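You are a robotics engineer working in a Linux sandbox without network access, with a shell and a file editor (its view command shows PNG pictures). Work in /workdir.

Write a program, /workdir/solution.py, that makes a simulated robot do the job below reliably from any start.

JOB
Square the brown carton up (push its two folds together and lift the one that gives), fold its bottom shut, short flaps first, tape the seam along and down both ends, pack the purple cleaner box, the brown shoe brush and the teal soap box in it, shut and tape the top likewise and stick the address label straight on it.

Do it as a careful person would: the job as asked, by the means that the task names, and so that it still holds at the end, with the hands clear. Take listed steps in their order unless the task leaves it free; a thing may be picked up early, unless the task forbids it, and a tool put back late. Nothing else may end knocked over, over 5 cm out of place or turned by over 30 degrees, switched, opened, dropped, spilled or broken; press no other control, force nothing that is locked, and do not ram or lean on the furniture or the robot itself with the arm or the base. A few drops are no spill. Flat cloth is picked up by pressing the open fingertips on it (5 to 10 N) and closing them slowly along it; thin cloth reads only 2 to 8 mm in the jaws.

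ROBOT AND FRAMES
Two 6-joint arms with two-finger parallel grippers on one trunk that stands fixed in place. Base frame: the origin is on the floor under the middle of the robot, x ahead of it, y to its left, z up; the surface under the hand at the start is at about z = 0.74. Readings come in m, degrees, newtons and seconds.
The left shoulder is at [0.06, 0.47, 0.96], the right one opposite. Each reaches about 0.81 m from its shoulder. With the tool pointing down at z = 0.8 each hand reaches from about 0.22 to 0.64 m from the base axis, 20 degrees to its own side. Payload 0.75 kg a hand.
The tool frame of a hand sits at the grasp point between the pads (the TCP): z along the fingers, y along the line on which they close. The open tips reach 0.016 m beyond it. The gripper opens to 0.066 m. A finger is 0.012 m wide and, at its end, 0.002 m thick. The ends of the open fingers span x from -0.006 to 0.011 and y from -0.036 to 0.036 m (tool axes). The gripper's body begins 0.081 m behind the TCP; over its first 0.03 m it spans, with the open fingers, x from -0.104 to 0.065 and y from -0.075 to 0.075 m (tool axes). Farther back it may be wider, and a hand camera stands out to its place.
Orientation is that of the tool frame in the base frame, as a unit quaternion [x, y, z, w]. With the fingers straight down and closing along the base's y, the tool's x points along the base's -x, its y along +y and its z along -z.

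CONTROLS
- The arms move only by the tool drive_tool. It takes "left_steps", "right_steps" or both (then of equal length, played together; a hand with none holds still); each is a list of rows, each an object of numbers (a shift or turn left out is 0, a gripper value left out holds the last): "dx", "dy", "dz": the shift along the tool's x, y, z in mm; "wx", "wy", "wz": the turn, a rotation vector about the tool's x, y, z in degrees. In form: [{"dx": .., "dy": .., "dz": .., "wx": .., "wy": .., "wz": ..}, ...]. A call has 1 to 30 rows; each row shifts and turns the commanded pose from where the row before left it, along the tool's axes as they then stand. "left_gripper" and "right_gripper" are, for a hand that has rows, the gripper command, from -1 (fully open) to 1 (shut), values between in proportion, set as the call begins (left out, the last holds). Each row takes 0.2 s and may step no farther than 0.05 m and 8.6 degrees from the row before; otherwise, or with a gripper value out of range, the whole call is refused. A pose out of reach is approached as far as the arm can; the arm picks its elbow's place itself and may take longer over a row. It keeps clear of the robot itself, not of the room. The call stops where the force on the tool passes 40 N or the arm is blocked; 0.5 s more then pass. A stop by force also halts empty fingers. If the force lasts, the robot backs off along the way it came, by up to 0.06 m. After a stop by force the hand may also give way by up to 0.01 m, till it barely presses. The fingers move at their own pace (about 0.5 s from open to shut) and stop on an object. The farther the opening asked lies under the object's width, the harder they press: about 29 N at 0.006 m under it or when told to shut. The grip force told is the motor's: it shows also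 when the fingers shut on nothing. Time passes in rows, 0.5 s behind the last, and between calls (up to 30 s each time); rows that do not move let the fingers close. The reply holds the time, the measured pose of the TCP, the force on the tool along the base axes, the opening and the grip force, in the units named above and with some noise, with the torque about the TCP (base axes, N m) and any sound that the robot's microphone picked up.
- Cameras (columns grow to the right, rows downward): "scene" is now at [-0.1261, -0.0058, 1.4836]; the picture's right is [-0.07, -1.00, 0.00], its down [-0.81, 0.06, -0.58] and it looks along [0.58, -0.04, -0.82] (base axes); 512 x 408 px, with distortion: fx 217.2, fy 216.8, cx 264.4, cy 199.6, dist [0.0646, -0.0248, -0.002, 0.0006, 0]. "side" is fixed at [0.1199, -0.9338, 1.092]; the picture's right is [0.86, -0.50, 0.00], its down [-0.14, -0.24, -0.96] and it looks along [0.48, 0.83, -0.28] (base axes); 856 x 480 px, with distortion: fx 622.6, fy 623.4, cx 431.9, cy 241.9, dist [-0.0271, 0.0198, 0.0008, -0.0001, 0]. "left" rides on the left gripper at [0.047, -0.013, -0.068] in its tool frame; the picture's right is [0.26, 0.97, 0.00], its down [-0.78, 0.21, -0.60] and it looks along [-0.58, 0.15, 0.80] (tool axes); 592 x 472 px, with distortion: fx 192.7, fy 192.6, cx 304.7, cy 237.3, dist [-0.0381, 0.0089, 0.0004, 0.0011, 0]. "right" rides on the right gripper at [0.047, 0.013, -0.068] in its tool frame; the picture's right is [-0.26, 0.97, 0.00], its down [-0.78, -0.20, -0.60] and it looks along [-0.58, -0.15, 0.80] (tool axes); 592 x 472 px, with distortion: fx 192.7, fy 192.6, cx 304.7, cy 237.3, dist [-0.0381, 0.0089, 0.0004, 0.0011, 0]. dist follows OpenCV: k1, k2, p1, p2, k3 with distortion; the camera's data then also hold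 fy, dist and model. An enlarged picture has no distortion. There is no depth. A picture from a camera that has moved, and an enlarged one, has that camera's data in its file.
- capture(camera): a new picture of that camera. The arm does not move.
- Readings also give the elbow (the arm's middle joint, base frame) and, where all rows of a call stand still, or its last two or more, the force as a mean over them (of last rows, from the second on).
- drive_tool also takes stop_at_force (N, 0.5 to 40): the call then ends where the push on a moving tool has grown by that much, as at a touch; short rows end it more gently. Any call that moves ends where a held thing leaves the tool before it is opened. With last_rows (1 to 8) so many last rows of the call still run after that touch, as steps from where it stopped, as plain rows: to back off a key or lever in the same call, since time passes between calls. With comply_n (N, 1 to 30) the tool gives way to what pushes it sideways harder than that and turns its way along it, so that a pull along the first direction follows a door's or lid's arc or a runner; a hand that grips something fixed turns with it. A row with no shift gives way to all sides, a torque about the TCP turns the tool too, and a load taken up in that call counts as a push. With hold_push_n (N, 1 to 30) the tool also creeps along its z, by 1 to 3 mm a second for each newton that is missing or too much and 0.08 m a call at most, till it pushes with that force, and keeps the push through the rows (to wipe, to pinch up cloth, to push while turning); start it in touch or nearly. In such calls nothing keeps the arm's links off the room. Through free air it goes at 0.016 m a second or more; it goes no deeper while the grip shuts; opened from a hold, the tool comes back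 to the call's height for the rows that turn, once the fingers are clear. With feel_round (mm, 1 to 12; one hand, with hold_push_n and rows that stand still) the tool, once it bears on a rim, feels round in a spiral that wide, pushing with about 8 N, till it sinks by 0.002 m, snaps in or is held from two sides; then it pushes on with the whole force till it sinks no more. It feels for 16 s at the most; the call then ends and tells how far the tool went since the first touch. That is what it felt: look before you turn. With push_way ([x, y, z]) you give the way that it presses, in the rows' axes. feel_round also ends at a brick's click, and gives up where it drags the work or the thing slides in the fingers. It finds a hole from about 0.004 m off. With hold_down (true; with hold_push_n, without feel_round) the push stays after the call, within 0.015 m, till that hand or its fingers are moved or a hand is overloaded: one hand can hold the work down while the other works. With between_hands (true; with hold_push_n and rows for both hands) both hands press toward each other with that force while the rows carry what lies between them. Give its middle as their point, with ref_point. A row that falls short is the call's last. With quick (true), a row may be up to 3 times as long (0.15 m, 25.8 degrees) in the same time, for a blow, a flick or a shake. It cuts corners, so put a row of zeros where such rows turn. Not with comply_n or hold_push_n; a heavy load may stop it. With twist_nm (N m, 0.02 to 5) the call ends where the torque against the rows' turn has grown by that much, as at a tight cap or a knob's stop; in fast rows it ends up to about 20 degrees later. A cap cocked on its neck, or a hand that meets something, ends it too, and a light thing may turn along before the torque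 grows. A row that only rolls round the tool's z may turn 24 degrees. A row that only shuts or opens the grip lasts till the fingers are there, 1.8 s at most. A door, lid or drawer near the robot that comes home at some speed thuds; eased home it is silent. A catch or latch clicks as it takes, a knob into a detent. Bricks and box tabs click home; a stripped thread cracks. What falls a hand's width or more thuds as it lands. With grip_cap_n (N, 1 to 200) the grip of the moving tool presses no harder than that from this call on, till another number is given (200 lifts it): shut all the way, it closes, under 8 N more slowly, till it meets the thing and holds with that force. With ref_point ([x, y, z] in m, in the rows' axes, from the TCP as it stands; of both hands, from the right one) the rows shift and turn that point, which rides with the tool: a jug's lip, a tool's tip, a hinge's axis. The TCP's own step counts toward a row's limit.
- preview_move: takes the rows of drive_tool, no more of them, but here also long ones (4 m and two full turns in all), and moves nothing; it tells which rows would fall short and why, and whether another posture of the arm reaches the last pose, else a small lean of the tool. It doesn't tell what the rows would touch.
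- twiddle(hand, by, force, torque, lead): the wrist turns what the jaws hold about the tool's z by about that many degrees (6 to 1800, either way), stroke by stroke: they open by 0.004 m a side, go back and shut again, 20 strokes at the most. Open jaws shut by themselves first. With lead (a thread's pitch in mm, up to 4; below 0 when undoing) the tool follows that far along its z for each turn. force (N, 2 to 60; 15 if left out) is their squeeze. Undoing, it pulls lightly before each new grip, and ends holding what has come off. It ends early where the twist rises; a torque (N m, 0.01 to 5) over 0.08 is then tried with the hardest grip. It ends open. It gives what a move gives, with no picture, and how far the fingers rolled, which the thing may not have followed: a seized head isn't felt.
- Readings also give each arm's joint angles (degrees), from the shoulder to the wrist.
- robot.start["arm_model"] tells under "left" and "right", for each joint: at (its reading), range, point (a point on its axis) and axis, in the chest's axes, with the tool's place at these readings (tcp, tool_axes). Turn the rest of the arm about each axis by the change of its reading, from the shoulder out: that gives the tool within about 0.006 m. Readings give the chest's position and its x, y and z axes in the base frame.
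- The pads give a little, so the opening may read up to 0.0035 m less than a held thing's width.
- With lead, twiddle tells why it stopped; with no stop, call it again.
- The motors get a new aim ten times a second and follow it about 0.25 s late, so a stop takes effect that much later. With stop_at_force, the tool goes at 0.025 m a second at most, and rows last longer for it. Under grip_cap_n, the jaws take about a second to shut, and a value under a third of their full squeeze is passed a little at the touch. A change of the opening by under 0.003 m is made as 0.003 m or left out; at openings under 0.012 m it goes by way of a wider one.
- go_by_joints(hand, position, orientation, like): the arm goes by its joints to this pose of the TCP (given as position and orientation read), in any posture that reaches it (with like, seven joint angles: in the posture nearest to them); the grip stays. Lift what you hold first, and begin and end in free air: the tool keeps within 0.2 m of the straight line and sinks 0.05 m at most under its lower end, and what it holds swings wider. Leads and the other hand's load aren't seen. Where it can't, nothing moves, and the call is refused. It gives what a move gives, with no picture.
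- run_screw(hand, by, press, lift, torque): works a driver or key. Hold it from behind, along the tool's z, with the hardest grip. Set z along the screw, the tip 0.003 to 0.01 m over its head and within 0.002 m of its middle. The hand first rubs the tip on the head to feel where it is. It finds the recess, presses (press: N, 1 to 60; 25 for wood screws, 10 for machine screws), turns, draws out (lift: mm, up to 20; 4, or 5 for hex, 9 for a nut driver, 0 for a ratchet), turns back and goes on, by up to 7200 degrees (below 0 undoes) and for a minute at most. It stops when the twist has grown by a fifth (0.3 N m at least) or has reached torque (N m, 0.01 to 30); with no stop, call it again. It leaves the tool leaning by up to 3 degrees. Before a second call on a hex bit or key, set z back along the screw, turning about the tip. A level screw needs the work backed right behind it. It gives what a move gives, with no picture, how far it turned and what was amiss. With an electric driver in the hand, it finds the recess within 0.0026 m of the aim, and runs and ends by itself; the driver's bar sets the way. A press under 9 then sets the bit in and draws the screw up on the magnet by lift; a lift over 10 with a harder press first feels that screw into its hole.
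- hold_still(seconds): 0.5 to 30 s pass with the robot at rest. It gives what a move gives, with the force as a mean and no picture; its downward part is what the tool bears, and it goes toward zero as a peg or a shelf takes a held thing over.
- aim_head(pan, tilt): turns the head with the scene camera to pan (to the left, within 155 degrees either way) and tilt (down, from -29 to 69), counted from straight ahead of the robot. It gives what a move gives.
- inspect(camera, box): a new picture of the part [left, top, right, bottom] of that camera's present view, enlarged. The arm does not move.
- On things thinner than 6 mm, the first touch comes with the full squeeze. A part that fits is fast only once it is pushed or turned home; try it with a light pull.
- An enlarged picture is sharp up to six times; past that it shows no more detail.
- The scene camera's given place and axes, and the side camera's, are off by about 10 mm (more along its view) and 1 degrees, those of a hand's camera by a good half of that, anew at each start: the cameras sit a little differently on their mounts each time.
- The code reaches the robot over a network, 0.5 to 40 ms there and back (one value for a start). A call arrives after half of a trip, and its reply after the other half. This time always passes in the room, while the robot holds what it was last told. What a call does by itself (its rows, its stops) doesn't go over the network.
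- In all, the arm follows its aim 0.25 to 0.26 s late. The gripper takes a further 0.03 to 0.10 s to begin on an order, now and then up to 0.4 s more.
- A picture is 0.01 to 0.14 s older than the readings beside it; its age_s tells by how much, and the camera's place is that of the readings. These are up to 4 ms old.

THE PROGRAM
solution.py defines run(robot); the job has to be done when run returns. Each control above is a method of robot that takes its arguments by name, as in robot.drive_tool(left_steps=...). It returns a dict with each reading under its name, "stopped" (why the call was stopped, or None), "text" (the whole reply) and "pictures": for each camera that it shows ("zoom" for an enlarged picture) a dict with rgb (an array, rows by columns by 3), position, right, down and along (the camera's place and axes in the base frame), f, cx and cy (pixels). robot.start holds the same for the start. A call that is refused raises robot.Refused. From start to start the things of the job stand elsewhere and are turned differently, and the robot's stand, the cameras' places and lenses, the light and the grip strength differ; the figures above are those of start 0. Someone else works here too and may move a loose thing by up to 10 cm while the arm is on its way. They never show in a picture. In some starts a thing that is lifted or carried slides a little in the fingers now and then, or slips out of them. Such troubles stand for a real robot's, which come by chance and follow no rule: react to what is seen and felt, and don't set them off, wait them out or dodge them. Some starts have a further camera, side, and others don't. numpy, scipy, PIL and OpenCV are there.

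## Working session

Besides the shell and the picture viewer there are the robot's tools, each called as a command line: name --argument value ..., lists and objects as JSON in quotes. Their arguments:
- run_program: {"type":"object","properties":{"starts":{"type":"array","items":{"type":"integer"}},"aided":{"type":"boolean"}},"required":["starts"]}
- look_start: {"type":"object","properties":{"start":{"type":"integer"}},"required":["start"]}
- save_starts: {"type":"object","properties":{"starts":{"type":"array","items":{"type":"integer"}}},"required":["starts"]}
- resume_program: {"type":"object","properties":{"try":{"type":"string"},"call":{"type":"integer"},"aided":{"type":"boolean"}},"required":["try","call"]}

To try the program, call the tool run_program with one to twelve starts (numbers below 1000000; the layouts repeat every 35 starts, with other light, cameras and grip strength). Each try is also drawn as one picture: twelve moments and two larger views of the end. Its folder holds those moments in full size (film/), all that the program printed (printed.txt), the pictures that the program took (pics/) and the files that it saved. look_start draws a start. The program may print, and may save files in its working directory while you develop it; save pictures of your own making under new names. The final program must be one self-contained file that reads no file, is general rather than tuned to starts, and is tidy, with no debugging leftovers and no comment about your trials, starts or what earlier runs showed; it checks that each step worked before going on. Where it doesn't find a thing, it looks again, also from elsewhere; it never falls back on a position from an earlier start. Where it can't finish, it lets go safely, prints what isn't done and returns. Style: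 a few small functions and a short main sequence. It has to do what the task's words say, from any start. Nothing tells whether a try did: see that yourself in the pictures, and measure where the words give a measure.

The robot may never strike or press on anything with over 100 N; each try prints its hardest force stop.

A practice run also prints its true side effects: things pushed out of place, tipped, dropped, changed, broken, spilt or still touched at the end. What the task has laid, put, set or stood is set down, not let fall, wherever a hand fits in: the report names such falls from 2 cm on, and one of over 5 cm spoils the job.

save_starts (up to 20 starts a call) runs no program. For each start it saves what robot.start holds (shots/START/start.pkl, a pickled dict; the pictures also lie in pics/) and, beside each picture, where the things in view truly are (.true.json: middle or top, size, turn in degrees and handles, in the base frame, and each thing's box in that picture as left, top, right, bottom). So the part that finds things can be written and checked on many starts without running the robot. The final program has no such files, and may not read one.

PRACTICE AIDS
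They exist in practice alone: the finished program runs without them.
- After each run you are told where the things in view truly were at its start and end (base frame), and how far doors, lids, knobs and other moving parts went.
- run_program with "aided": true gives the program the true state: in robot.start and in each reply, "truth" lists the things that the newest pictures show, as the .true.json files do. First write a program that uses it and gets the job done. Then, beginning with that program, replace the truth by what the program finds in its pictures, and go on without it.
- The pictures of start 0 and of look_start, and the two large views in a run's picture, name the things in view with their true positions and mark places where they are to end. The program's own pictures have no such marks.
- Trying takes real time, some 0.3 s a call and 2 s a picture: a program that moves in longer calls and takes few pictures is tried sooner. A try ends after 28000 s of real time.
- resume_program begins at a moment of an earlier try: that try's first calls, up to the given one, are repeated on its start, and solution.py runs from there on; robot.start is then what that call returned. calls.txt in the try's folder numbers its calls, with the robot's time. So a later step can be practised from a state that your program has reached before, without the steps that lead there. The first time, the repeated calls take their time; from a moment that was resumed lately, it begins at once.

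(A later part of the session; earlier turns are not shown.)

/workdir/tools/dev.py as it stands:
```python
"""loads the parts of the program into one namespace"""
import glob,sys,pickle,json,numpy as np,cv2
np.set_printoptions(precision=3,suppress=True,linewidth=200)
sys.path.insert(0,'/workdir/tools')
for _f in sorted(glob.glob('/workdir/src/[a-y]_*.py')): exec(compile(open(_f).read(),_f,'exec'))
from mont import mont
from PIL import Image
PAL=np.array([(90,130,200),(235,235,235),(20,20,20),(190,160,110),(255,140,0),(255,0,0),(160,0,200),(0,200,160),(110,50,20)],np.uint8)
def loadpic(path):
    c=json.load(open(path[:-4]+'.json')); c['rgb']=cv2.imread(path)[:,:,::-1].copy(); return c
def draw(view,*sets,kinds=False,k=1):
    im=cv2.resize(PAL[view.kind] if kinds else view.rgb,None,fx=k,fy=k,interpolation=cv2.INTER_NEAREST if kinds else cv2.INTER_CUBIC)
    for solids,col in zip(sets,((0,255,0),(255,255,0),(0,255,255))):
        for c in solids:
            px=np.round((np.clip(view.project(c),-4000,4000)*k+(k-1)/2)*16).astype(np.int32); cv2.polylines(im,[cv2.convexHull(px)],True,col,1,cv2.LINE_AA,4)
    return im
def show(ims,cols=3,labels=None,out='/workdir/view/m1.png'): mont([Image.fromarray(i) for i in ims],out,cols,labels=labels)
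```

run_program --starts '[24,6,31,33]'

```text
start 24: the program ran to its end; ended at 1115 s after 846 calls; force stops 0; side effects: none; picture: runs/096_start24/film.png
truly, at the start (base frame, m): purple cleaner box middle [0.358, 0.135, 0.761], turned -88.0 degrees; brown carton inside top [0.448, -0.095, 0.818], turned -90.0 degrees; brown shoe brush middle [0.417, 0.094, 0.756], turned 91.0 degrees; teal soap box middle [0.495, 0.154, 0.754], turned 94.0 degrees; address label middle [0.586, 0.13, 0.815], turned -90.0 degrees; brown carton front bottom flap middle [0.404, -0.095, 0.742], turned to 0.0 degrees (shut 90.0, open 0.0); brown carton left bottom flap middle [0.408, -0.06, 0.748], turned to 0.0 degrees (shut 90.0, open 0.0); brown carton back bottom flap middle [0.404, -0.245, 0.751], turned to 0.0 degrees (shut 90.0, open 0.0); brown carton left wall middle [0.488, -0.06, 0.748], turned to 2.0 degrees (shut 90.0, open 0.0); brown carton back wall middle [0.488, -0.245, 0.751], turned to 178.0 degrees (shut 90.0, open 0.0); label feeder middle [0.624, 0.13, 0.777], turned -90.0 degrees; brown carton left top flap middle [0.568, -0.06, 0.748], turned to 0.0 degrees (shut 90.0, open 0.0); brown carton front top flap middle [0.572, -0.095, 0.742], turned to 0.0 degrees (shut 90.0, open 0.0); brown carton back top flap middle [0.572, -0.245, 0.751], turned to 0.0 degrees (shut 90.0, open 0.0); folded teal t-shirt middle [0.478, 0.463, 0.771], turned -89.0 degrees; folded teal t-shirt middle [0.481, 0.467, 0.75], turned -91.0 degrees
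truly, at the end (base frame, m): brown carton middle [0.397, -0.091, 0.787], turned 171.0 degrees; purple cleaner box middle [0.407, -0.061, 0.768], turned 174.0 degrees; brown carton inside top [0.409, -0.016, 0.748], turned 171.0 degrees; brown shoe brush middle [0.366, 0.007, 0.764], turned 172.0 degrees; teal soap box middle [0.465, -0.008, 0.761], turned -9.0 degrees; address label middle [0.405, -0.054, 0.836], turned -98.0 degrees; brown carton back top flap middle [0.414, 0.023, 0.833], turned to 90.1 degrees (shut 90.0, open 0.0); brown carton right top flap middle [0.336, -0.004, 0.829], turned to 89.8 degrees (shut 90.0, open 0.0); brown carton back wall middle [0.42, 0.061, 0.787], turned to 90.5 degrees (shut 90.0, open 0.0); brown carton right wall middle [0.298, 0.002, 0.787], turned to 89.5 degrees (shut 90.0, open 0.0); folded teal t-shirt middle [0.478, 0.463, 0.771], turned -89.0 degrees; red tape gun middle [0.497, -0.47, 0.769], turned 9.0 degrees; brown carton front top flap middle [0.403, -0.054, 0.833], turned to 89.6 degrees (shut 90.0, open 0.0); folded teal t-shirt middle [0.481, 0.467, 0.75], turned -91.0 degrees; yellow knob middle [0.363, -0.632, 0.75], turned 90.0 degrees; brown carton right bottom flap middle [0.336, -0.004, 0.745], turned to 89.7 degrees (shut 90.0, open 0.0)
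truly, parts that move: brown carton front bottom flap turns from 90 (shut) to 0 (open) degrees: 0 at the start, -1.2 to 90.9 on the way, 90 at the end; brown carton left bottom flap turns from 90 (shut) to 0 (open) degrees: 0 at the start, -7.5 to 158.8 on the way, 89.7 at the end; brown carton back bottom flap turns from 90 (shut) to 0 (open) degrees: 0 at the start, -0.3 to 91 on the way, 90 at the end; brown carton left wall turns from 90 (shut) to 0 (open) degrees: 2 at the start, 2 to 135 on the way, 89.5 at the end; brown carton back wall turns from 90 (shut) to 0 (open) degrees: 178 at the start, 45 to 178 on the way, 90.5 at the end; brown carton left top flap turns from 90 (shut) to 0 (open) degrees: 0 at the start, 0 to 117.4 on the way, 89.8 at the end; brown carton front top flap turns from 90 (shut) to 0 (open) degrees: 0 at the start, -84.4 to 90.3 on the way, 89.6 at the end; brown carton back top flap turns from 90 (shut) to 0 (open) degrees: 0 at the start, -85.1 to 90.3 on the way, 90.1 at the end
park: stopped in row 1 (left hand): the held thing left the tool; the commanded pose is no
park: the jaws did not close on the thing
seal_top: tape is missing on the near end and the seam

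start 6: the program ran to its end; ended at 1005 s after 719 calls; force stops 1, the hardest at 40 N; side effects: none; picture: runs/096_start6/film.png
truly, at the start (base frame, m): brown carton middle [0.504, -0.121, 0.742], turned -90.0 degrees; purple cleaner box middle [0.422, 0.077, 0.761], turned 90.0 degrees; brown carton inside top [0.464, -0.121, 0.818], turned -90.0 degrees; brown shoe brush middle [0.489, 0.113, 0.756], turned -91.0 degrees; teal soap box middle [0.555, 0.101, 0.754], turned -94.0 degrees; address label middle [0.619, 0.082, 0.815], turned -90.0 degrees; brown carton back bottom flap middle [0.419, -0.271, 0.751], turned to 0.0 degrees (shut 90.0, open 0.0); brown carton front bottom flap middle [0.42, -0.121, 0.742], turned to 0.0 degrees (shut 90.0, open 0.0); brown carton left bottom flap middle [0.424, -0.086, 0.748], turned to 0.0 degrees (shut 90.0, open 0.0); brown carton right bottom flap middle [0.423, -0.306, 0.744], turned to -0.0 degrees (shut 90.0, open 0.0); brown carton back wall middle [0.503, -0.271, 0.751], turned to 178.0 degrees (shut 90.0, open 0.0); brown carton left wall middle [0.504, -0.086, 0.748], turned to 2.0 degrees (shut 90.0, open 0.0); brown carton right wall middle [0.503, -0.306, 0.744], turned to 2.0 degrees (shut 90.0, open 0.0); brown carton back top flap middle [0.587, -0.272, 0.751], turned to 0.0 degrees (shut 90.0, open 0.0); brown carton front top flap middle [0.588, -0.122, 0.742], turned to 0.0 degrees (shut 90.0, open 0.0); brown carton left top flap middle [0.584, -0.087, 0.748], turned to 0.0 degrees (shut 90.0, open 0.0)
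truly, at the end (base frame, m): brown carton middle [0.418, -0.07, 0.787], turned 163.0 degrees; purple cleaner box middle [0.429, -0.045, 0.768], turned 163.0 degrees; brown carton inside top [0.441, 0.003, 0.748], turned 163.0 degrees; brown shoe brush middle [0.398, 0.032, 0.764], turned 163.0 degrees; teal soap box middle [0.502, -0.003, 0.761], turned -18.0 degrees; address label middle [0.428, -0.032, 0.835], turned -105.0 degrees; brown carton right top flap middle [0.37, 0.026, 0.829], turned to 89.8 degrees (shut 90.0, open 0.0); brown carton right wall middle [0.333, 0.037, 0.787], turned to 89.1 degrees (shut 90.0, open 0.0); brown carton back top flap middle [0.45, 0.041, 0.833], turned to 90.1 degrees (shut 90.0, open 0.0); brown carton back wall middle [0.462, 0.077, 0.787], turned to 90.9 degrees (shut 90.0, open 0.0); folded teal t-shirt middle [0.528, 0.413, 0.771], turned -89.0 degrees; brown carton right bottom flap middle [0.37, 0.026, 0.745], turned to 89.7 degrees (shut 90.0, open 0.0); folded teal t-shirt middle [0.531, 0.417, 0.75], turned -91.0 degrees; brown carton front top flap middle [0.429, -0.034, 0.833], turned to 89.9 degrees (shut 90.0, open 0.0); brown carton back bottom flap middle [0.45, 0.041, 0.742], turned to 90.0 degrees (shut 90.0, open 0.0); brown carton left top flap middle [0.51, -0.019, 0.829], turned to 89.8 degrees (shut 90.0, open 0.0)
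truly, parts that move: brown carton back bottom flap turns from 90 (shut) to 0 (open) degrees: 0 at the start, -1.1 to 90.9 on the way, 90 at the end; brown carton front bottom flap turns from 90 (shut) to 0 (open) degrees: 0 at the start, 0 to 90.7 on the way, 90 at the end; brown carton left bottom flap turns from 90 (shut) to 0 (open) degrees: 0 at the start, -7.9 to 159.1 on the way, 89.7 at the end; brown carton right bottom flap turns from 90 (shut) to 0 (open) degrees: -0 at the start, -9.1 to 159 on the way, 89.7 at the end; brown carton back wall turns from 90 (shut) to 0 (open) degrees: 178 at the start, 45 to 178 on the way, 90.9 at the end; brown carton left wall turns from 90 (shut) to 0 (open) degrees: 2 at the start, 2 to 135 on the way, 89.1 at the end; brown carton right wall turns from 90 (shut) to 0 (open) degrees: 2 at the start, 2 to 135 on the way, 89.1 at the end; brown carton back top flap turns from 90 (shut) to 0 (open) degrees: 0 at the start, -83.8 to 90.3 on the way, 90.1 at the end
stand_up: a pose is out of reach
seal_bottom: tape is missing on the seam

start 31: the program ran to its end; ended at 1056 s after 760 calls; force stops 5, the hardest at 40 N; side effects: none; picture: runs/096_start31/film.png
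truly, at the start (base frame, m): brown carton middle [0.493, -0.229, 0.742], turned -102.0 degrees; purple cleaner box middle [0.343, 0.053, 0.761], turned -85.0 degrees; brown carton inside top [0.455, -0.221, 0.818], turned -102.0 degrees; brown shoe brush middle [0.459, 0.078, 0.756], turned 149.0 degrees; teal soap box middle [0.442, -0.045, 0.754], turned -79.0 degrees; address label middle [0.6, 0.039, 0.815], turned -107.0 degrees; brown carton back bottom flap middle [0.38, -0.358, 0.751], turned to 0.0 degrees (shut 90.0, open 0.0); brown carton front bottom flap middle [0.411, -0.212, 0.742], turned to 0.0 degrees (shut 90.0, open 0.0); brown carton left bottom flap middle [0.423, -0.178, 0.748], turned to 0.0 degrees (shut 90.0, open 0.0); brown carton right bottom flap middle [0.376, -0.393, 0.744], turned to -0.0 degrees (shut 90.0, open 0.0); brown carton back wall middle [0.462, -0.376, 0.751], turned to 178.0 degrees (shut 90.0, open 0.0); brown carton left wall middle [0.501, -0.195, 0.748], turned to 2.0 degrees (shut 90.0, open 0.0); folded teal t-shirt middle [0.478, 0.363, 0.771], turned -89.0 degrees; label feeder middle [0.636, 0.028, 0.777], turned -107.0 degrees; folded teal t-shirt middle [0.481, 0.367, 0.75], turned -91.0 degrees; brown carton back top flap middle [0.543, -0.394, 0.751], turned to 0.0 degrees (shut 90.0, open 0.0)
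truly, at the end (base frame, m): brown carton middle [0.366, -0.069, 0.787], turned 162.0 degrees; purple cleaner box middle [0.37, -0.039, 0.768], turned -17.0 degrees; brown shoe brush middle [0.341, 0.038, 0.764], turned 161.0 degrees; teal soap box middle [0.453, 0.0, 0.761], turned 161.0 degrees; address label middle [0.6, 0.039, 0.815], turned -107.0 degrees; brown carton right top flap middle [0.317, 0.028, 0.829], turned to 89.9 degrees (shut 90.0, open 0.0); brown carton back top flap middle [0.398, 0.042, 0.833], turned to 90.2 degrees (shut 90.0, open 0.0); folded teal t-shirt middle [0.478, 0.363, 0.771], turned -89.0 degrees; brown carton back wall middle [0.409, 0.078, 0.787], turned to 91.1 degrees (shut 90.0, open 0.0); brown carton right wall middle [0.281, 0.039, 0.787], turned to 88.9 degrees (shut 90.0, open 0.0); folded teal t-shirt middle [0.481, 0.367, 0.75], turned -91.0 degrees; brown carton front top flap middle [0.377, -0.032, 0.833], turned to 89.8 degrees (shut 90.0, open 0.0); brown carton right bottom flap middle [0.317, 0.028, 0.745], turned to 89.7 degrees (shut 90.0, open 0.0); brown carton back bottom flap middle [0.398, 0.042, 0.742], turned to 90.0 degrees (shut 90.0, open 0.0); brown carton left top flap middle [0.457, -0.018, 0.829], turned to 89.9 degrees (shut 90.0, open 0.0); brown carton front bottom flap middle [0.377, -0.032, 0.742], turned to 90.0 degrees (shut 90.0, open 0.0)
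truly, parts that move: brown carton back bottom flap turns from 90 (shut) to 0 (open) degrees: 0 at the start, -1.5 to 90.7 on the way, 90 at the end; brown carton front bottom flap turns from 90 (shut) to 0 (open) degrees: 0 at the start, -1.5 to 90.6 on the way, 90 at the end; brown carton left bottom flap turns from 90 (shut) to 0 (open) degrees: 0 at the start, -8.9 to 158.6 on the way, 89.7 at the end; brown carton right bottom flap turns from 90 (shut) to 0 (open) degrees: -0 at the start, -13.5 to 158.9 on the way, 89.7 at the end; brown carton back wall turns from 90 (shut) to 0 (open) degrees: 178 at the start, 45 to 178 on the way, 91.1 at the end; brown carton left wall turns from 90 (shut) to 0 (open) degrees: 2 at the start, 2 to 135 on the way, 88.9 at the end; brown carton back top flap turns from 90 (shut) to 0 (open) degrees: 0 at the start, -82.2 to 90.3 on the way, 90.2 at the end; brown carton left top flap turns from 90 (shut) to 0 (open) degrees: 0 at the start, 0 to 120.5 on the way, 89.9 at the end
park: the jaws did not close on the thing
seal_top: the tape gun is held up
seal_top: the tape gun is held up
seal_top: stopped in row 10 (right hand): the force on the tool passed its limit at 40 N (
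While letting go: stopped in row 4 (right hand): the force on the tool passed its limit at
While letting go: stopped in row 4 (right hand): the force on the tool passed its limit at
While letting go: stopped in row 4 (right hand): the force on the tool passed its limit at
While letting go: stopped in row 4 (right hand): the force on the tool passed its limit at
seal_top: the tape gun is not to be seen
Not done: shut and tape the top; take the label; stick it on; press it down

start 33: the program ran to its end; ended at 871 s after 688 calls; force stops 0; side effects: none; picture: runs/096_start33/film.png
truly, at the start (base frame, m): brown carton middle [0.447, -0.13, 0.742], turned -105.0 degrees; purple cleaner box middle [0.278, 0.151, 0.761], turned 89.0 degrees; brown carton inside top [0.409, -0.119, 0.818], turned -105.0 degrees; brown shoe brush middle [0.383, 0.138, 0.756], turned -79.0 degrees; teal soap box middle [0.453, 0.07, 0.754], turned -95.0 degrees; address label middle [0.536, 0.08, 0.815], turned -90.0 degrees; label feeder middle [0.574, 0.08, 0.777], turned -90.0 degrees; folded teal t-shirt middle [0.428, 0.413, 0.771], turned -89.0 degrees; brown carton front bottom flap middle [0.366, -0.108, 0.742], turned to 0.0 degrees (shut 90.0, open 0.0); brown carton left bottom flap middle [0.379, -0.075, 0.748], turned to 0.0 degrees (shut 90.0, open 0.0); brown carton back bottom flap middle [0.328, -0.253, 0.751], turned to 0.0 degrees (shut 90.0, open 0.0); folded teal t-shirt middle [0.431, 0.417, 0.75], turned -91.0 degrees; brown carton left wall middle [0.456, -0.096, 0.748], turned to 2.0 degrees (shut 90.0, open 0.0); brown carton back wall middle [0.409, -0.274, 0.751], turned to 178.0 degrees (shut 90.0, open 0.0); brown carton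 right bottom flap middle [0.323, -0.288, 0.744], turned to -0.0 degrees (shut 90.0, open 0.0); brown carton left top flap middle [0.534, -0.116, 0.748], turned to 0.0 degrees (shut 90.0, open 0.0)
truly, at the end (base frame, m): brown carton middle [0.31, -0.101, 0.861], turned -22.0 degrees; purple cleaner box middle [0.408, 0.591, 0.761], turned -180.0 degrees; brown carton inside top [0.338, -0.03, 0.901], turned -22.0 degrees; brown shoe brush middle [0.407, 0.261, 0.756], turned 0.0 degrees; teal soap box middle [0.566, 0.591, 0.754], turned -89.0 degrees; address label middle [0.536, 0.08, 0.815], turned -90.0 degrees; brown carton back wall middle [0.371, 0.039, 0.861], turned to 91.9 degrees (shut 90.0, open 0.0); brown carton back bottom flap middle [0.357, 0.004, 0.907], turned to 90.5 degrees (shut 90.0, open 0.0); brown carton left bottom flap middle [0.272, -0.005, 0.9], turned to 95.3 degrees (shut 90.0, open 0.0); brown carton left wall middle [0.237, 0.011, 0.861], turned to 88.1 degrees (shut 90.0, open 0.0); brown carton front bottom flap middle [0.324, -0.066, 0.907], turned to 89.5 degrees (shut 90.0, open 0.0); folded teal t-shirt middle [0.428, 0.413, 0.771], turned -89.0 degrees; folded teal t-shirt middle [0.431, 0.417, 0.75], turned -91.0 degrees; brown carton right bottom flap middle [0.41, -0.058, 0.899], turned to 95.7 degrees (shut 90.0, open 0.0); red tape gun middle [0.452, -0.513, 0.769], turned 11.0 degrees; brown carton back top flap middle [0.371, 0.039, 0.778], turned to 1.3 degrees (shut 90.0, open 0.0)
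truly, parts that move: brown carton front bottom flap turns from 90 (shut) to 0 (open) degrees: 0 at the start, -1.1 to 90.6 on the way, 89.5 at the end; brown carton left bottom flap turns from 90 (shut) to 0 (open) degrees: 0 at the start, -9.1 to 158.8 on the way, 95.3 at the end; brown carton back bottom flap turns from 90 (shut) to 0 (open) degrees: 0 at the start, -0.6 to 90.6 on the way, 90.5 at the end; brown carton left wall turns from 90 (shut) to 0 (open) degrees: 2 at the start, 2 to 135 on the way, 88.1 at the end; brown carton back wall turns from 90 (shut) to 0 (open) degrees: 178 at the start, 45 to 178 on the way, 91.9 at the end; brown carton right bottom flap turns from 90 (shut) to 0 (open) degrees: -0 at the start, -8.6 to 158.6 on the way, 95.7 at the end; brown carton left top flap turns from 90 (shut) to 0 (open) degrees: 0 at the start, 0 to 0 on the way, -0 at the end; brown carton front top flap turns from 90 (shut) to 0 (open) degrees: 0 at the start, -2.9 to 1.6 on the way, -1.6 at the end
seal_bottom: the tape gun is held up
seal_bottom: the tape gun is held up
While letting go: a pose is out of reach
While letting go: a pose is out of reach
seal_bottom: the tape gun is held up
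While letting go: a pose is out of reach
seal_bottom: a pose is out of reach
Not done: shut and tape the bottom; turn it over; open the top; pack the cleaner box; pack
```

```bash
cd /workdir; cat tools/lg.sh; grep -n -i "stop\|==\|held up\|reach" runs/096_start33/log.txt | cut -c1-260 | head -50
```

```text
#!/bin/bash
# lg.sh RUN START from-step [to-step] : log without pic lines unless P=1
f=/workdir/runs/$(printf %03d $1)_start$2/log.txt
awk -v a="$3" -v b="${4:-99}" '/^== /{s=$2} /^END/{print; exit} (s>=a && s<=b){print}' $f | { [ -z "$P" ] && grep -v '^        pic' || cat; } | sed -E 's/ +/ /g; s/\[ /[/g' | cut -c1-${W:-190}
1:== 0 survey after call 2 t=1.4 real 3
22:== 1 clear_table after call 45 t=46.4 real 77
88:== 2 square_up after call 109 t=136.2 real 214
119:== 3 stand_up after call 139 t=189.8 real 306
137:== 4 crease_bottom after call 156 t=212.9 real 352
148:== 5 turn_to_work after call 166 t=235.5 real 396
164:== 6 seal_bottom after call 181 t=254.4 real 435
273: 287  379.7 near_end:2           d5  R[ 6 -6  4] w22 F16 out of reach, approached as far as the arm can: row 5 (row 5: the arm would meet the robot's body; short by 0.009 m and 0.0 degrees) 
275: 289  381.6 near_end:2           d2  R[ 4 -5  5] w22 F16 out of reach, approached as far as the arm can: row 1 (row 1: the arm would meet the robot's body; short by 0.005 m and 1.0 degrees) 
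277: 291  383.2 near_end:2           d2  R[ 5 -5  5] w22 F11 out of reach, approached as far as the arm can: row 1 (row 1: the arm would meet the robot's body; short by 0.007 m and 1.0 degrees) 
279:!! seal_bottom: the tape gun is held up
404: 413  532.5 near_end:2           d5  R[10 -5 10] w22 F19 out of reach, approached as far as the arm can: row 5 (row 5: the arm would meet the robot's body; short by 0.01 m and 0.0 degrees) 
406: 415  534.1 near_end:2           d3  R[10 -5 10] w22 F12 out of reach, approached as far as the arm can: row 1 (row 1: the arm would meet the robot's body; short by 0.005 m and 1.0 degrees) 
408: 417  535.8 near_end:2           d3  R[10 -5 10] w22 F12 out of reach, approached as far as the arm can: row 1 (row 1: the arm would meet the robot's body; short by 0.006 m and 1.0 degrees) 
410:!! seal_bottom: the tape gun is held up
412: 420  537.8 lay_gun_down:3       d6  R[  -3    7 -103] w22 F16 out of reach, approached as far as the arm can: row 1 (row 1: the arm would meet the robot's body; short by 0.024 m and 3.0 degrees) 
413:!! While letting go: a pose is out of reach
415: 422  539.0 lay_gun_down:3       d6  R[ -4   7 -87] w22 F11 out of reach, approached as far as the arm can: row 2 (row 2: the arm would meet the robot's body; short by 0.012 m and 0.0 degrees) 
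416:!! While letting go: a pose is out of reach
543: 545  687.9 near_end:2           d5  R[11 -5  5] w22 F17 out of reach, approached as far as the arm can: row 5 (row 5: the arm would meet the robot's body; short by 0.01 m and 0.0 degrees) 
545: 547  689.6 near_end:2           d3  R[11 -5  6] w22 F16 out of reach, approached as far as the arm can: row 1 (row 1: the arm would meet the robot's body; short by 0.004 m and 1.0 degrees) 
547: 549  691.2 near_end:2           d3  R[10 -5  5] w22 F15 out of reach, approached as far as the arm can: row 1 (row 1: the arm would meet the robot's body; short by 0.006 m and 1.0 degrees) 
549:!! seal_bottom: the tape gun is held up
551: 552  693.8 lay_gun_down:3       d6  R[ -2   2 -57] w22 F12 out of reach, approached as far as the arm can: row 4 (row 4: the arm would meet the robot's body; short by 0.021 m and 0.0 degrees) 
552:!! While letting go: a pose is out of reach
675: 671  838.9 near_end:1           d16 R[12  0 27] w22 F3 out of reach, approached as far as the arm can: row 15 (row 15: the arm would meet the robot's body; short by 0.014 m and 4.0 degrees) 
676:!! seal_bottom: a pose is out of reach
```

```bash
cd /workdir; cat src/b_robot.py
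```

```text
# ------------------------------------------------------------------ the arms

SHOULDER = {LEFT: vec(.06, .47, .96), RIGHT: vec(.06, -.47, .96)}
UPPER_ARM, FOREARM, HAND, KINK = .3059, .3, .2, 11.2
LIMITS = np.array([(-175, 175), (-104, 70), (2, 178), (-175, 175), (-105, 126), (-175, 175)])
PLAY = vec(.22, .75, .42, .31, .36, .3)     # friction keeps each joint this far behind its aim
STIFFNESS = vec(250, 265, 227, 25, 37, 25)  # N m per radian
FINGERTIP, OPEN = vec(.003, 0, .016), .066
DOWN = np.diag([-1.0, 1.0, -1.0])
REST = {LEFT: (vec(.28, .50, 1.05), DOWN), RIGHT: (vec(.28, -.55, 1.05), DOWN)}
READY = {LEFT: (vec(.28, .28, 1.04), DOWN), RIGHT: (vec(.28, -.36, 1.04), DOWN)}


def forward(hand, q):
    s = -SIDE[hand]
    upper, fore = rot_z(s * q[0]) @ rot_y(q[1] + KINK), rot_z(s * q[0]) @ rot_y(q[1] + q[2])
    R = fore @ rot_z(s * q[3]) @ rot_y(q[4]) @ rot_z(s * q[5])
    return SHOULDER[hand] + upper[:, 2] * UPPER_ARM + fore[:, 2] * FOREARM + R[:, 2] * HAND, R


def place_of(hand, q, point):
    p, R = forward(hand, q)
    return p + R @ point


def to_wrist(hand, pose):
    return pose[0] - pose[1][:, 2] * HAND - SHOULDER[hand]


def inverse(hand, pose, near=None, flipped=False):
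    """The joint angles for a pose, or None out of reach. Near, if given, decides on the wrist's posture."""
    d, s = to_wrist(hand, pose), -SIDE[hand]
    span = np.linalg.norm(d)
    if not .1 < span < UPPER_ARM + FOREARM - .002:
        return None
    pan, dip = np.degrees([math.atan2(d[1], d[0]), math.acos(d[2] / span)])
    upper = dip - math.degrees(math.acos((UPPER_ARM ** 2 + span ** 2 - FOREARM ** 2) / (2 * UPPER_ARM * span)))
    fore = dip + math.degrees(math.acos((FOREARM ** 2 + span ** 2 - UPPER_ARM ** 2) / (2 * FOREARM * span)))
    M = (rot_z(pan) @ rot_y(fore)).T @ pose[1]
    wrist = np.degrees([s * math.atan2(M[1, 2], M[0, 2]), math.acos(np.clip(M[2, 2], -1, 1)),
                        s * math.atan2(M[2, 1], -M[2, 0])])
    q = vec(s * pan, upper - KINK, fore - upper + KINK, *wrist)
    postures = q, wrap(q * vec(1, 1, 1, 1, -1, 1) + vec(0, 0, 0, 180, 0, 180))
    if near is None:
        return postures[flipped]
    return min((near + wrap(k - near) for k in postures), key=lambda k: np.abs(k - near).sum())


def room(q):
    """How far the joints are from their ends."""
    return -99.0 if q is None else float(np.minimum(q - LIMITS[:, 0], LIMITS[:, 1] - q).min())


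def off_platform(pose):
    """How much nearer the hand could come to the robot's own platform."""
    x, _, z = pose[0] - pose[1][:, 2] * .12
    return math.hypot(max(x - .17, 0), max(z - .83, 0)) - .09


def reachable(hand, pose):
    """Whether the arm gets there with room to spare."""
    q = inverse(hand, pose)
    return off_platform(pose) > 0 and room(q) > 5 and q[4] > 15 and np.linalg.norm(to_wrist(hand, pose)) < .594


def spare_reach(hand, pose):
    """Roughly how much farther the arm could go before it is stretched or a joint is at its end."""
    return min(.6 - np.linalg.norm(to_wrist(hand, pose)), room(inverse(hand, pose)) / 400)


def by_tip(point, R):
    return point - R @ FINGERTIP, R


def leaning(hand, pose, span=.588):
    """The pose, with the wrist leant toward the shoulder about the fingertips as far as the reach calls for."""
    tip = pose[0] + pose[1] @ FINGERTIP
    for _ in range(50):
        d = to_wrist(hand, pose)
        if np.linalg.norm(d) < span:
            break
        pose = by_tip(tip, turn(unit(np.cross(pose[1][:, 2], d))) @ pose[1])
    return pose


def drawn_in(hand, pose, span=.57):
    """The pose, shifted on its level toward the shoulder till the arm is no longer stretched."""
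    d = to_wrist(hand, pose)
    return shifted(pose, vec(*d[:2], 0) * min(0, math.sqrt(max(span ** 2 - d[2] ** 2, 0)) / math.hypot(*d[:2]) - 1))


def rolled_within(hand, pose, least, most):
    """The pose, turned about the fingers no more than it takes to keep the last joint between these angles."""
    q, middle = inverse(hand, pose), (least + most) / 2
    return pose if q is None else forward(hand, np.r_[q[:5], np.clip(middle + wrap(q[5] - middle), least, most)])


def raised(waypoint, by):
    """A waypoint that much higher, or shifted by that vector; the hands lean if they have to."""
    return {hand: leaning(hand, shifted(pose, by if np.ndim(by) else UP * by)) for hand, pose in waypoint.items()}


def at_least(waypoint, z):
    """A waypoint with the hands that are lower raised to this height."""
    return {hand: leaning(hand, shifted(pose, UP * max(0, z - pose[0][2]))) for hand, pose in waypoint.items()}


def backed(waypoint, by):
    """A waypoint drawn back along the fingers."""
    return {hand: leaning(hand, shifted(pose, -pose[1][:, 2] * by)) for hand, pose in waypoint.items()}


def pushing(waypoint, force, point=FINGERTIP):
    """The waypoint at which the soft joints make the hands push with this force at this point of the tool."""
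    def beyond(hand, pose):
        q = inverse(hand, pose)
        if q is None:
            return pose
        levers = np.degrees([place_of(hand, q + nudge, point) - place_of(hand, q, point) for nudge in np.eye(6)])
        return forward(hand, q + np.degrees(levers @ force / STIFFNESS))

    return {hand: beyond(hand, pose) for hand, pose in waypoint.items()}


def rows_between(a, b, step, angle):
    distance, rotation = np.linalg.norm(b[0] - a[0]), np.linalg.norm(turn_of(a[1].T @ b[1]))
    return max(1, math.ceil(max(distance / step, rotation / angle) - 1e-6))


class Arm:
    """Where one arm is meant to be, and what is known of its errors."""

    def __init__(self, hand, reply):
        self.hand = hand
        self.offset = np.zeros(6)           # true joint angles minus those read
        self.start_from(reply)

    def reading(self, reply):
        return np.delete(reply[f"{self.hand}_joint angles"], 2)

    def start_from(self, reply):
        self.joints = self.reading(reply) + self.offset
        self.way, self.bias = np.zeros(6), np.zeros(6)
        self.command = forward(self.hand, self.reading(reply))

    def aim(self, q):
        """The command that brings the arm to these joint angles in spite of its weight and friction."""
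        upper, fore = sin(q[1] + KINK), sin(q[1] + q[2])
        hand = fore * cos(q[4]) + cos(q[1] + q[2]) * cos(q[3]) * sin(q[4])
        sag = vec(0, 1.17 * upper + .68 * fore + .16 * hand, .32 * fore + .13 * hand, 0, 0, 0)
        play = PLAY + vec(0, .39 * abs(sag[1]), 0, 0, 0, 0)
        return forward(self.hand, q - self.offset + self.bias + play * self.way - sag)

    def aims(self, path):
        """The commands for a path of joint angles; the first one only takes up the play."""
        commands = []
        for q in path:
            self.way = np.where(np.abs(q - self.joints) > .02, np.sign(q - self.joints), self.way)
            commands += [self.aim(q)] if commands else [self.aim(self.joints), self.aim(q)]
            self.joints = q
        return commands

    def correct(self, error):
        """Pushes on the joints that fell short, and turns gently back those that went too far."""
        back = (error * self.way <= 0) & (np.abs(error) > .15)
        self.bias = np.clip(self.bias + np.where(back, .3, 1) * error, -3, 3)
        self.way = np.where(back, .5 * np.sign(error), self.way)

    def row(self, pose):
        p, R = self.command
        self.command = pose
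        step = np.r_[R.T @ (pose[0] - p) * 1000, turn_of(R.T @ pose[1])]
        return dict(zip(("dx", "dy", "dz", "wx", "wy", "wz"), step.tolist()))


class Rig:
    """Moves the hands to true poses. A waypoint is a dict with a pose for one hand or for each."""

    def __init__(self, robot):
        self.robot, self.reply, self.heard = robot, robot.start, []
        self.arms = {hand: Arm(hand, robot.start) for hand in SIDE}
        self.taken = {}                     # the least width of what each hand took last

    def joints(self, hand):
        return self.arms[hand].reading(self.reply) + self.arms[hand].offset

    def pose(self, hand):
        return forward(hand, self.joints(hand))

    def goal(self, hand):
        return forward(hand, self.arms[hand].joints)

    def poses(self):
        return {hand: self.pose(hand) for hand in SIDE}

    def lag(self, hand):
        """How far something keeps the hand from its goal."""
        return np.linalg.norm(self.pose(hand)[0] - self.goal(hand)[0])

    def width(self, hand):
        return self.reply[f"{hand}_gripper_width"]

    def holds(self):
        return any(self.width(hand) > least for hand, least in self.taken.items())

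    def wait(self, seconds):
        self.reply = self.robot.hold_still(seconds=seconds)

    def grip(self, widths):
        """Sets the opening of the jaws; 0 shuts them."""
        self.play({hand: [self.arms[hand].command] * 3 for hand in widths}, widths)

    def take(self, hands, least, most):
        """Shuts the jaws and checks that they hold something of about the right width."""
        self.grip(dict.fromkeys(hands, 0))
        self.taken = dict.fromkeys(hands, least)
        if not all(least < self.width(hand) < most for hand in hands):
            raise Failed("the jaws did not close on the thing")

    def move(self, *waypoints, step=.04, jaws=None, settle=False):
        """Moves along straight lines, by this step at most in each row."""
        paths = {hand: [self.arms[hand].joints] for waypoint in waypoints for hand in waypoint}
        for waypoint in waypoints:
            starts = {hand: forward(hand, path[-1]) for hand, path in paths.items()}
            rows = max(rows_between(starts[hand], pose, step, 7.5) for hand, pose in waypoint.items())
            for row, (hand, path) in itertools.product(range(rows), paths.items()):
                q = inverse(hand, blend(starts[hand], waypoint.get(hand, starts[hand]), (row + 1) / rows), path[-1])
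                if room(q) < 1:
                    raise Failed(f"the {hand} arm does not reach")
                path.append(q)
        self.follow(paths, jaws, settle)

    def swing(self, waypoint, point=np.zeros(3), jaws=None, settle=False, flipped=False):
        """Turns the wrist joints evenly to a pose, while a point in the tool's frame goes straight there."""
        ends = {hand: inverse(hand, pose, flipped=flipped) for hand, pose in waypoint.items()}
        for hand, q in ends.items():
            if room(q) < 1:
                raise Failed(f"the {hand} arm does not reach")
            self.arms[hand].bias *= .5
        rows = max(max(math.ceil(np.abs(q - self.arms[hand].joints).max() / 7),
                       rows_between(self.goal(hand), waypoint[hand], .04, 7.5)) for hand, q in ends.items())
        self.follow({hand: straightened(hand, np.linspace(self.arms[hand].joints, q, rows + 1), point)
                     for hand, q in ends.items()}, jaws, settle)

    def touch(self, waypoint):
        """Lowers the hands in small steps till they are held up; returns how far above these poses that is."""
        def heights():
            return {hand: self.pose(hand)[0][2] - pose[0][2] for hand, pose in waypoint.items()}

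        self.move(raised(waypoint, .008), step=.015)
        free = waypoint
        for height in np.arange(.004, -.021, -.004):
            before = heights()
            self.move(raised(free, height))
            now = heights()
            free = {hand: free[hand] for hand in free if now[hand] < max(before[hand] - .0015, height + .002)}
            if not free:
                return now
        raise Failed("the fingertips feel nothing")

    def follow(self, paths, jaws, settle):
        self.play({hand: self.arms[hand].aims(path[1:]) for hand, path in paths.items()}, jaws)
        for hand in paths:                  # the arm may have flipped its wrist on the way
            q = inverse(hand, self.goal(hand), self.joints(hand))
            self.arms[hand].joints = self.arms[hand].joints if q is None else q
        for _ in range(2 if settle else 0):
            off = [hand for hand in paths if self.lag(hand) > .002]
            for arm in map(self.arms.get, off):
                arm.correct(arm.joints - self.joints(arm.hand))
            if off:
                self.play({hand: [self.arms[hand].aim(self.arms[hand].joints)] for hand in off})

    def play(self, commands, jaws=None):
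        """Sends commanded poses as rows, in as many calls as they need."""
        jaws = jaws or {}
        count = max(map(len, commands.values()))
        commands = {hand: [self.arms[hand].command] * count for hand in jaws} | commands
        rows, last = [], {hand: self.arms[hand].command for hand in commands}
        for poses in zip(*commands.values()):
            poses = dict(zip(commands, poses))
            parts = max(rows_between(last[hand], pose, .049, 8.5) for hand, pose in poses.items())
            rows += [{h: blend(last[h], pose, (i + 1) / parts) for h, pose in poses.items()} for i in range(parts)]
            last = poses
        grippers = {f"{hand}_gripper": 1 - 2 * min(width / OPEN, 1) for hand, width in jaws.items()}
        for first in range(0, len(rows), 30):
            steps = {f"{h}_steps": [self.arms[h].row(row[h]) for row in rows[first:first + 30]] for h in commands}
            self.reply = self.robot.drive_tool(**steps, **grippers)
            self.heard += re.findall(r"\b(rip|snap)\b", self.reply["text"])
            trouble = self.reply["stopped"] or "out of reach" in self.reply["text"] and "a pose is out of reach"
            if trouble:
                for hand in SIDE if self.reply["stopped"] else commands:
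                    self.arms[hand].start_from(self.reply)
                raise (Failed if "left the tool" in trouble else Stopped)(trouble)

    def jump(self, hand, pose, flipped=False):
        """Goes by the joints through free air; this also clears any drift of the commanded pose."""
        arm = self.arms[hand]
        q = inverse(hand, pose, flipped=flipped)
        p, R = forward(hand, q - arm.offset)
        self.reply = self.robot.go_by_joints(hand=hand, position=p.tolist(), like=np.insert(q, 2, 0).tolist(),
                                             orientation=Rotation.from_matrix(R).as_quat().tolist())
        arm.start_from(self.reply)
        if self.reply["stopped"]:
            raise Failed(self.reply["stopped"])
        arm.joints, arm.command = q, (p, R)


def straightened(hand, path, point):
    """A path of joint angles on which a point in the tool's frame goes straight, unless that stretches the arm."""
    line = np.linspace(place_of(hand, path[0], point), place_of(hand, path[-1], point), len(path))
    least_bend = min(KINK + 52, path[0][2], path[-1][2])
    for q, target in zip(path[1:-1], line[1:-1]):
        for joints in (3, 3, 3, 2):
            here = place_of(hand, q, point)
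            J = np.column_stack([place_of(hand, q + nudge, point) - here for nudge in np.eye(6)[:joints]])
            q[:joints] += np.linalg.solve(J.T @ J + 2e-7 * np.eye(joints), J.T @ (target - here))
            q[2] = max(q[2], least_bend)
    return path
```

```bash
cd /workdir; sed -n 262,280p runs/096_start33/log.txt | cut -c1-230; sed -n 668,677p runs/096_start33/log.txt | cut -c1-230; ls runs/096_start33; cat tools/jd.py; grep -n -i "stop\|==\|held up\|reach\|!!" runs/096_start31/log.txt | cut -c1-260 | tail -22
```

```text
 276  367.6 seam:5               d7  R[-1 -5 18] w22 F15 heard: rip 
     line pic66 [-50   6   3] 2 > [-50   3   3] 1 None
 278  369.7 seam:5               d7  R[-4 -5  8] w22 F10 heard: rip, rip 
     line pic67 [-100    1   -7] 1 > [-100    1   -7] 1 None
 280  371.3 seam:9               d5  R[-1 -5 -1] w22 F12 
 281  375.2 near_end:1           d17 R[-3  0 -4] w22 F5 
     gun cap13 sag45 skew4 roller[0.149 0.043 0.129] 
     line pic68 [-124   24    9] 9 > [-122   12    9] 6 None
 284  376.7 near_end:1           d3  R[ 5 -2 -6] w22 F14 
 285  377.5 near_end:1           d1  R[3 0 0] w22 F15 
 286  378.2 near_end:1           d1  R[ 0  0 -1] w22 F12 
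 287  379.7 near_end:2           d5  R[ 6 -6  4] w22 F16 out of reach, approached as far as the arm can: row 5 (row 5: the arm would meet the robot's body; short by 0.009 m and 0.0 degrees) 
 288  380.8 near_end:2           d3  L[-1 -8 32] w66 F17 
 289  381.6 near_end:2           d2  R[ 4 -5  5] w22 F16 out of reach, approached as far as the arm can: row 1 (row 1: the arm would meet the robot's body; short by 0.005 m and 1.0 degrees) 
 290  382.5 near_end:2           d2  L[-2 -7 31] w66 F18 
 291  383.2 near_end:2           d2  R[ 5 -5  5] w22 F11 out of reach, approached as far as the arm can: row 1 (row 1: the arm would meet the robot's body; short by 0.007 m and 1.0 degrees) 
 292  384.1 near_end:2           d2  L[-1 -7 32] w66 F15 
!! seal_bottom: the tape gun is held up
     gun cap14 sag47 skew3 roller[0.146 0.042 0.131] 
 664  829.8 seam:5               d7  R[-1 -5 24] w22 F18 heard: rip 
     line pic126 [3 7 9] 3 > [3 6 9] 3 None
 666  831.8 seam:5               d7  R[ 0 -6 25] w22 F18 heard: rip 
     line pic127 [-45   7  10] 3 > [-45   7  10] 3 None
 668  833.8 seam:5               d7  R[-1 -6 25] w22 F17 heard: rip 
     line pic128 [-94   4  10] 3 > [-94   4  10] 3 None
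 670  835.4 seam:9               d5  R[-1 -5  2] w22 F20 
 671  838.9 near_end:1           d16 R[12  0 27] w22 F3 out of reach, approached as far as the arm can: row 15 (row 15: the arm would meet the robot's body; short by 0.014 m and 4.0 degrees) 
!! seal_bottom: a pose is out of reach
     gun cap46 sag53 skew1 roller[0.131 0.038 0.163] 
calls.txt
data.pkl
film
film.png
finds.pkl
lines.pkl
log.txt
pics
printed.txt
solution.py
states.pkl
taped.pkl
import sys,pickle,numpy as np
from dev import *
f=open(f'/workdir/runs/{int(sys.argv[1]):03d}_start{sys.argv[2]}/data.pkl','rb'); a,b=int(sys.argv[3]),int(sys.argv[4])
while True:
    try: n,who,h,name,rows,goal,way,bias,cmd,q,F,T,st=pickle.load(f)
    except EOFError: break
    if a<=n<=b and h==RIGHT:
        pose=forward(h,q); print(n,who,rows,np.round(q).astype(int),'span %.3f'%np.linalg.norm(to_wrist(h,pose)),np.round(pose[0],3),'F',np.round(F).astype(int),'STOP' if st else '')
423:== 12 crease_top after call 427 t=609.4 real 1115
432:== 13 seal_top after call 435 t=626.7 real 1154
561: 560  786.0 near_end:3           d1  R[11  0  8] w20 F11 out of reach, approached as far as the arm can: row 1 (row 1: the arm would meet the robot's body; short by 0.015 m and 2.0 degrees) 
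563: 562  788.0 near_end:3           d2  R[11  0  7] w20 F21 out of reach, approached as far as the arm can: row 2 (row 2: the arm would meet the robot's body; short by 0.01 m and 1.0 degrees) 
565: 564  789.9 near_end:3           d2  R[11  1  5] w20 F15 out of reach, approached as far as the arm can: row 2 (row 2: the arm would meet the robot's body; short by 0.013 m and 2.0 degrees) 
567:!! seal_top: the tape gun is held up
679: 674  927.4 near_end:3           d1  R[-1  2 12] w19 F7 out of reach, approached as far as the arm can: row 1 (row 1: the arm would meet the robot's body; short by 0.008 m and 1.0 degrees) 
681: 676  929.2 near_end:3           d2  R[ 0  2 11] w19 F8 out of reach, approached as far as the arm can: row 2 (row 2: the arm would meet the robot's body; short by 0.011 m and 1.0 degrees) 
683: 678  931.1 near_end:3           d2  R[ 0  2 10] w19 F14 out of reach, approached as far as the arm can: row 2 (row 2: the arm would meet the robot's body; short by 0.011 m and 1.0 degrees) 
685:!! seal_top: the tape gun is held up
729: 723 1006.8 far_end:1            d10 R[ 33 -21 -50] w22 F21 stopped in row 10 (right hand):  at 40 N
730:!! seal_top: stopped in row 10 (right hand): the force on the tool passed its limit at 40 N (
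732: 725 1008.4 lay_gun_down:3       d6  R[  26   11 -119] w22 F8 stopped in row 4 (right hand):  at 40 N
733:!! While letting go: stopped in row 4 (right hand): the force on the tool passed its limit at
735: 727 1009.9 lay_gun_down:3       d6  R[  27   13 -129] w22 F15 stopped in row 4 (right hand):  at 40 N
736:!! While letting go: stopped in row 4 (right hand): the force on the tool passed its limit at
738: 729 1011.5 lay_gun_down:3       d7  R[  30   13 -129] w22 F4 stopped in row 4 (right hand):  at 40 N
739:!! While letting go: stopped in row 4 (right hand): the force on the tool passed its limit at
741: 731 1013.0 lay_gun_down:3       d7  R[  33   10 -134] w22 F5 stopped in row 4 (right hand):  at 40 N
742:!! While letting go: stopped in row 4 (right hand): the force on the tool passed its limit at
763:!! seal_top: the tape gun is not to be seen
769:!! Not done: shut and tape the top; take the label; stick it on; press it down
```

```bash
cd /workdir/tools; sed -n '685,745p' ../runs/096_start31/log.txt | cut -c1-170; python jd.py 96 31 716 733
```

```text
!! seal_top: the tape gun is held up
     gun cap46 sag15 skew-4 roller[0.196 0.014 0.05 ] 
 681  934.3 lay_gun_down:3       d7  R[  5  -4 -13] w19 F12 heard: snap 
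 682  940.9 lay_gun_down:4       d30 R[-42  42  36] w19 F16 
 683  944.0 lay_gun_down:4       d13 R[-16  -9 -36] w19 F18 
     gun cap47 sag40 skew-3 roller[0.161 0.021 0.113] 
 685  945.4 lay_gun_down:7       d3  R[-15  -8 -33] w19 F19 
 686  946.1 lay_gun_down:7       d1  R[-12  -5 -13] w19 F14 
 687  947.0 lay_gun_down:7       d1  R[-2  1 -1] w19 F12 
 688  950.7 lay_gun_down:9       d16 R[ 6 -5  3] w19 F7 
 689  952.0 lay_gun_down:11      d3  R[ 6 -5  2] w55 F3 
 690  953.9 lay_gun_down:12      d7  R[ 2 -3  5] w55 F9 
 691  955.2 tried:3              d3  L[  6 -11  29] w66 F8 R[ 2 -3  6] w66 F8 
 692  956.7 tried:3              d5  L[4 1 3] w66 F7 R[-1  2  6] w66 F7 
 693  958.5 tried:3              d6  L[1 5 6] w66 F7 R[-4  4  6] w66 F8 
 694  960.0 tried:3              g0  L[-135  201    3] w66 F13 
 695  962.3 tried:3              g0  R[-153  243    4] w66 F13 
     find pic140 shut_top:2 carton (0.389 -0.014 -16) 0.1s
 697  963.6 shut_long_flaps:3    d3  L[ 2  0 -1] w66 F13 R[-1  1  1] w66 F11 
 698  966.1 shut_long_flaps:4    d10 L[ 1  2 -4] w66 F15 R[-2 -1 -3] w66 F11 
     find pic141 shut_long_flaps:4 carton (0.389 -0.014 -16) 0.1s
 700  967.7 shut_long_flaps:5    d4  L[ 0 -2  1] w66 F6 R[-2  2 -2] w66 F13 
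 701  968.4 shut_long_flaps:5    d1  L[ 0 -1 -1] w66 F5 R[1 3 1] w66 F13 
 702  969.1 shut_long_flaps:5    d1  R[ 0  0 -2] w66 F15 
 703  971.4 shut_long_flaps:6    d9  L[-3  3 -5] w66 F16 R[-1 -4  0] w66 F13 
 704  973.3 hold_shut:3          d7  L[ 0  0 11] w66 F18 R[ 1  1 14] w66 F21 
 705  978.8 hold_shut:6          h0  
 706  980.5 hold_shut:7          d6  L[  3 -14  28] w66 F19 
 707  982.3 hold_shut:8          d6  R[ 1 -3  0] w66 F14 
     find pic142 hold_shut:9 carton (0.389 -0.012 -16) 0.1s
 709  987.8 take_gun:2           d24 R[-4 -2  0] w55 F14 
     find pic143 take_gun:2 tape gun (0.494 -0.569 3) 0.1s
 711  988.8 take_gun:3           d2  R[ 0 -2  2] w55 F6 
 712  990.0 take_gun:4           d3  R[-2 -1  2] w55 F6 
 713  990.7 take_gun:4           d1  R[-1  0 -1] w55 F8 
 714  991.4 take_gun:4           d1  R[-2  0 -2] w55 F9 
 715  992.7 take_gun:5           d4  R[1 1 0] w55 F13 
 716  994.4 take_gun:6           d3  R[ 1 -1  0] w22 F11 
 717  997.1 take_gun:8           d11 R[-1 -1 -9] w22 F12 
     find pic144 seal:6 carton (0.389 -0.010 -15) 0.1s
     gun cap48 sag5 skew-1 roller[0.191 0.029 0.012] 
     bare pic145 tack #############
     find pic146 tack_down:3 carton (0.388 -0.010 -16) 0.1s
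 722 1004.2 far_end:1            d30 R[ 115 -241  -91] w22 F18 
 723 1006.8 far_end:1            d10 R[ 33 -21 -50] w22 F21 stopped in row 10 (right hand):  at 40 N
!! seal_top: stopped in row 10 (right hand): the force on the tool passed its limit at 40 N (
     gun cap49 sag16 skew-1 roller[0.187 0.029 0.047] 
 725 1008.4 lay_gun_down:3       d6  R[  26   11 -119] w22 F8 stopped in row 4 (right hand):  at 40 N
!! While letting go: stopped in row 4 (right hand): the force on the tool passed its limit at
     gun cap50 sag15 skew-0 roller[0.187 0.029 0.046] 
 727 1009.9 lay_gun_down:3       d6  R[  27   13 -129] w22 F15 stopped in row 4 (right hand):  at 40 N
!! While letting go: stopped in row 4 (right hand): the force on the tool passed its limit at
     gun cap51 sag15 skew-0 roller[0.187 0.03  0.046] 
 729 1011.5 lay_gun_down:3       d7  R[  30   13 -129] w22 F4 stopped in row 4 (right hand):  at 40 N
!! While letting go: stopped in row 4 (right hand): the force on the tool passed its limit at
     gun cap52 sag16 skew-1 roller[0.187 0.028 0.048] 
 731 1013.0 lay_gun_down:3       d7  R[  33   10 -134] w22 F5 stopped in row 4 (right hand):  at 40 N
!! While letting go: stopped in row 4 (right hand): the force on the tool passed its limit at
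 732 1014.3 tried:3              d3  L[0 0 0] w66 F2 R[1 1 3] w52 F9 
 733 1015.6 tried:3              d4  L[ 3 -2 14] w66 F17 R[ 1  1 17] w52 F24 
 734 1017.4 tried:3              d6  L[-1  6 13] w66 F8 R[-1  1 20] w52 F6 
716 take_gun:6 3 [-15  32 107  -5  39 162] span 0.407 [ 0.462 -0.587  0.761] F [-2  0 11] 
717 take_gun:8 11 [-13  20  80  -5  79 163] span 0.501 [ 0.503 -0.588  0.971] F [  0   0 -12] 
722 far_end:1 30 [  4  41  63  65  54 -32] span 0.544 [ 0.679 -0.281  0.979] F [15  0 -9] 
723 far_end:1 10 [ 26  40  67  87  46 -92] span 0.534 [ 0.589 -0.059  1.019] F [-18  -9  -5] STOP
725 lay_gun_down:3 6 [ 25  39  67  82  46 -86] span 0.536 [ 0.587 -0.061  1.014] F [8 3 0] STOP
727 lay_gun_down:3 6 [ 26  39  68  80  47 -83] span 0.533 [ 0.582 -0.063  1.002] F [-13  -7  -4] STOP
729 lay_gun_down:3 7 [ 26  39  68  77  47 -80] span 0.534 [ 0.579 -0.064  0.999] F [ 4  1 -2] STOP
731 lay_gun_down:3 7 [ 25  39  68  75  48 -77] span 0.533 [ 0.577 -0.069  0.994] F [-3 -4 -2] STOP
732 tried:3 3 [ 25  39  68  76  48 -78] span 0.533 [ 0.578 -0.068  0.997] F [-7 -4 -2] 
733 tried:3 4 [ 22  32  74  77  50 -81] span 0.516 [ 0.571 -0.105  1.026] F [22  9 -2] 
```

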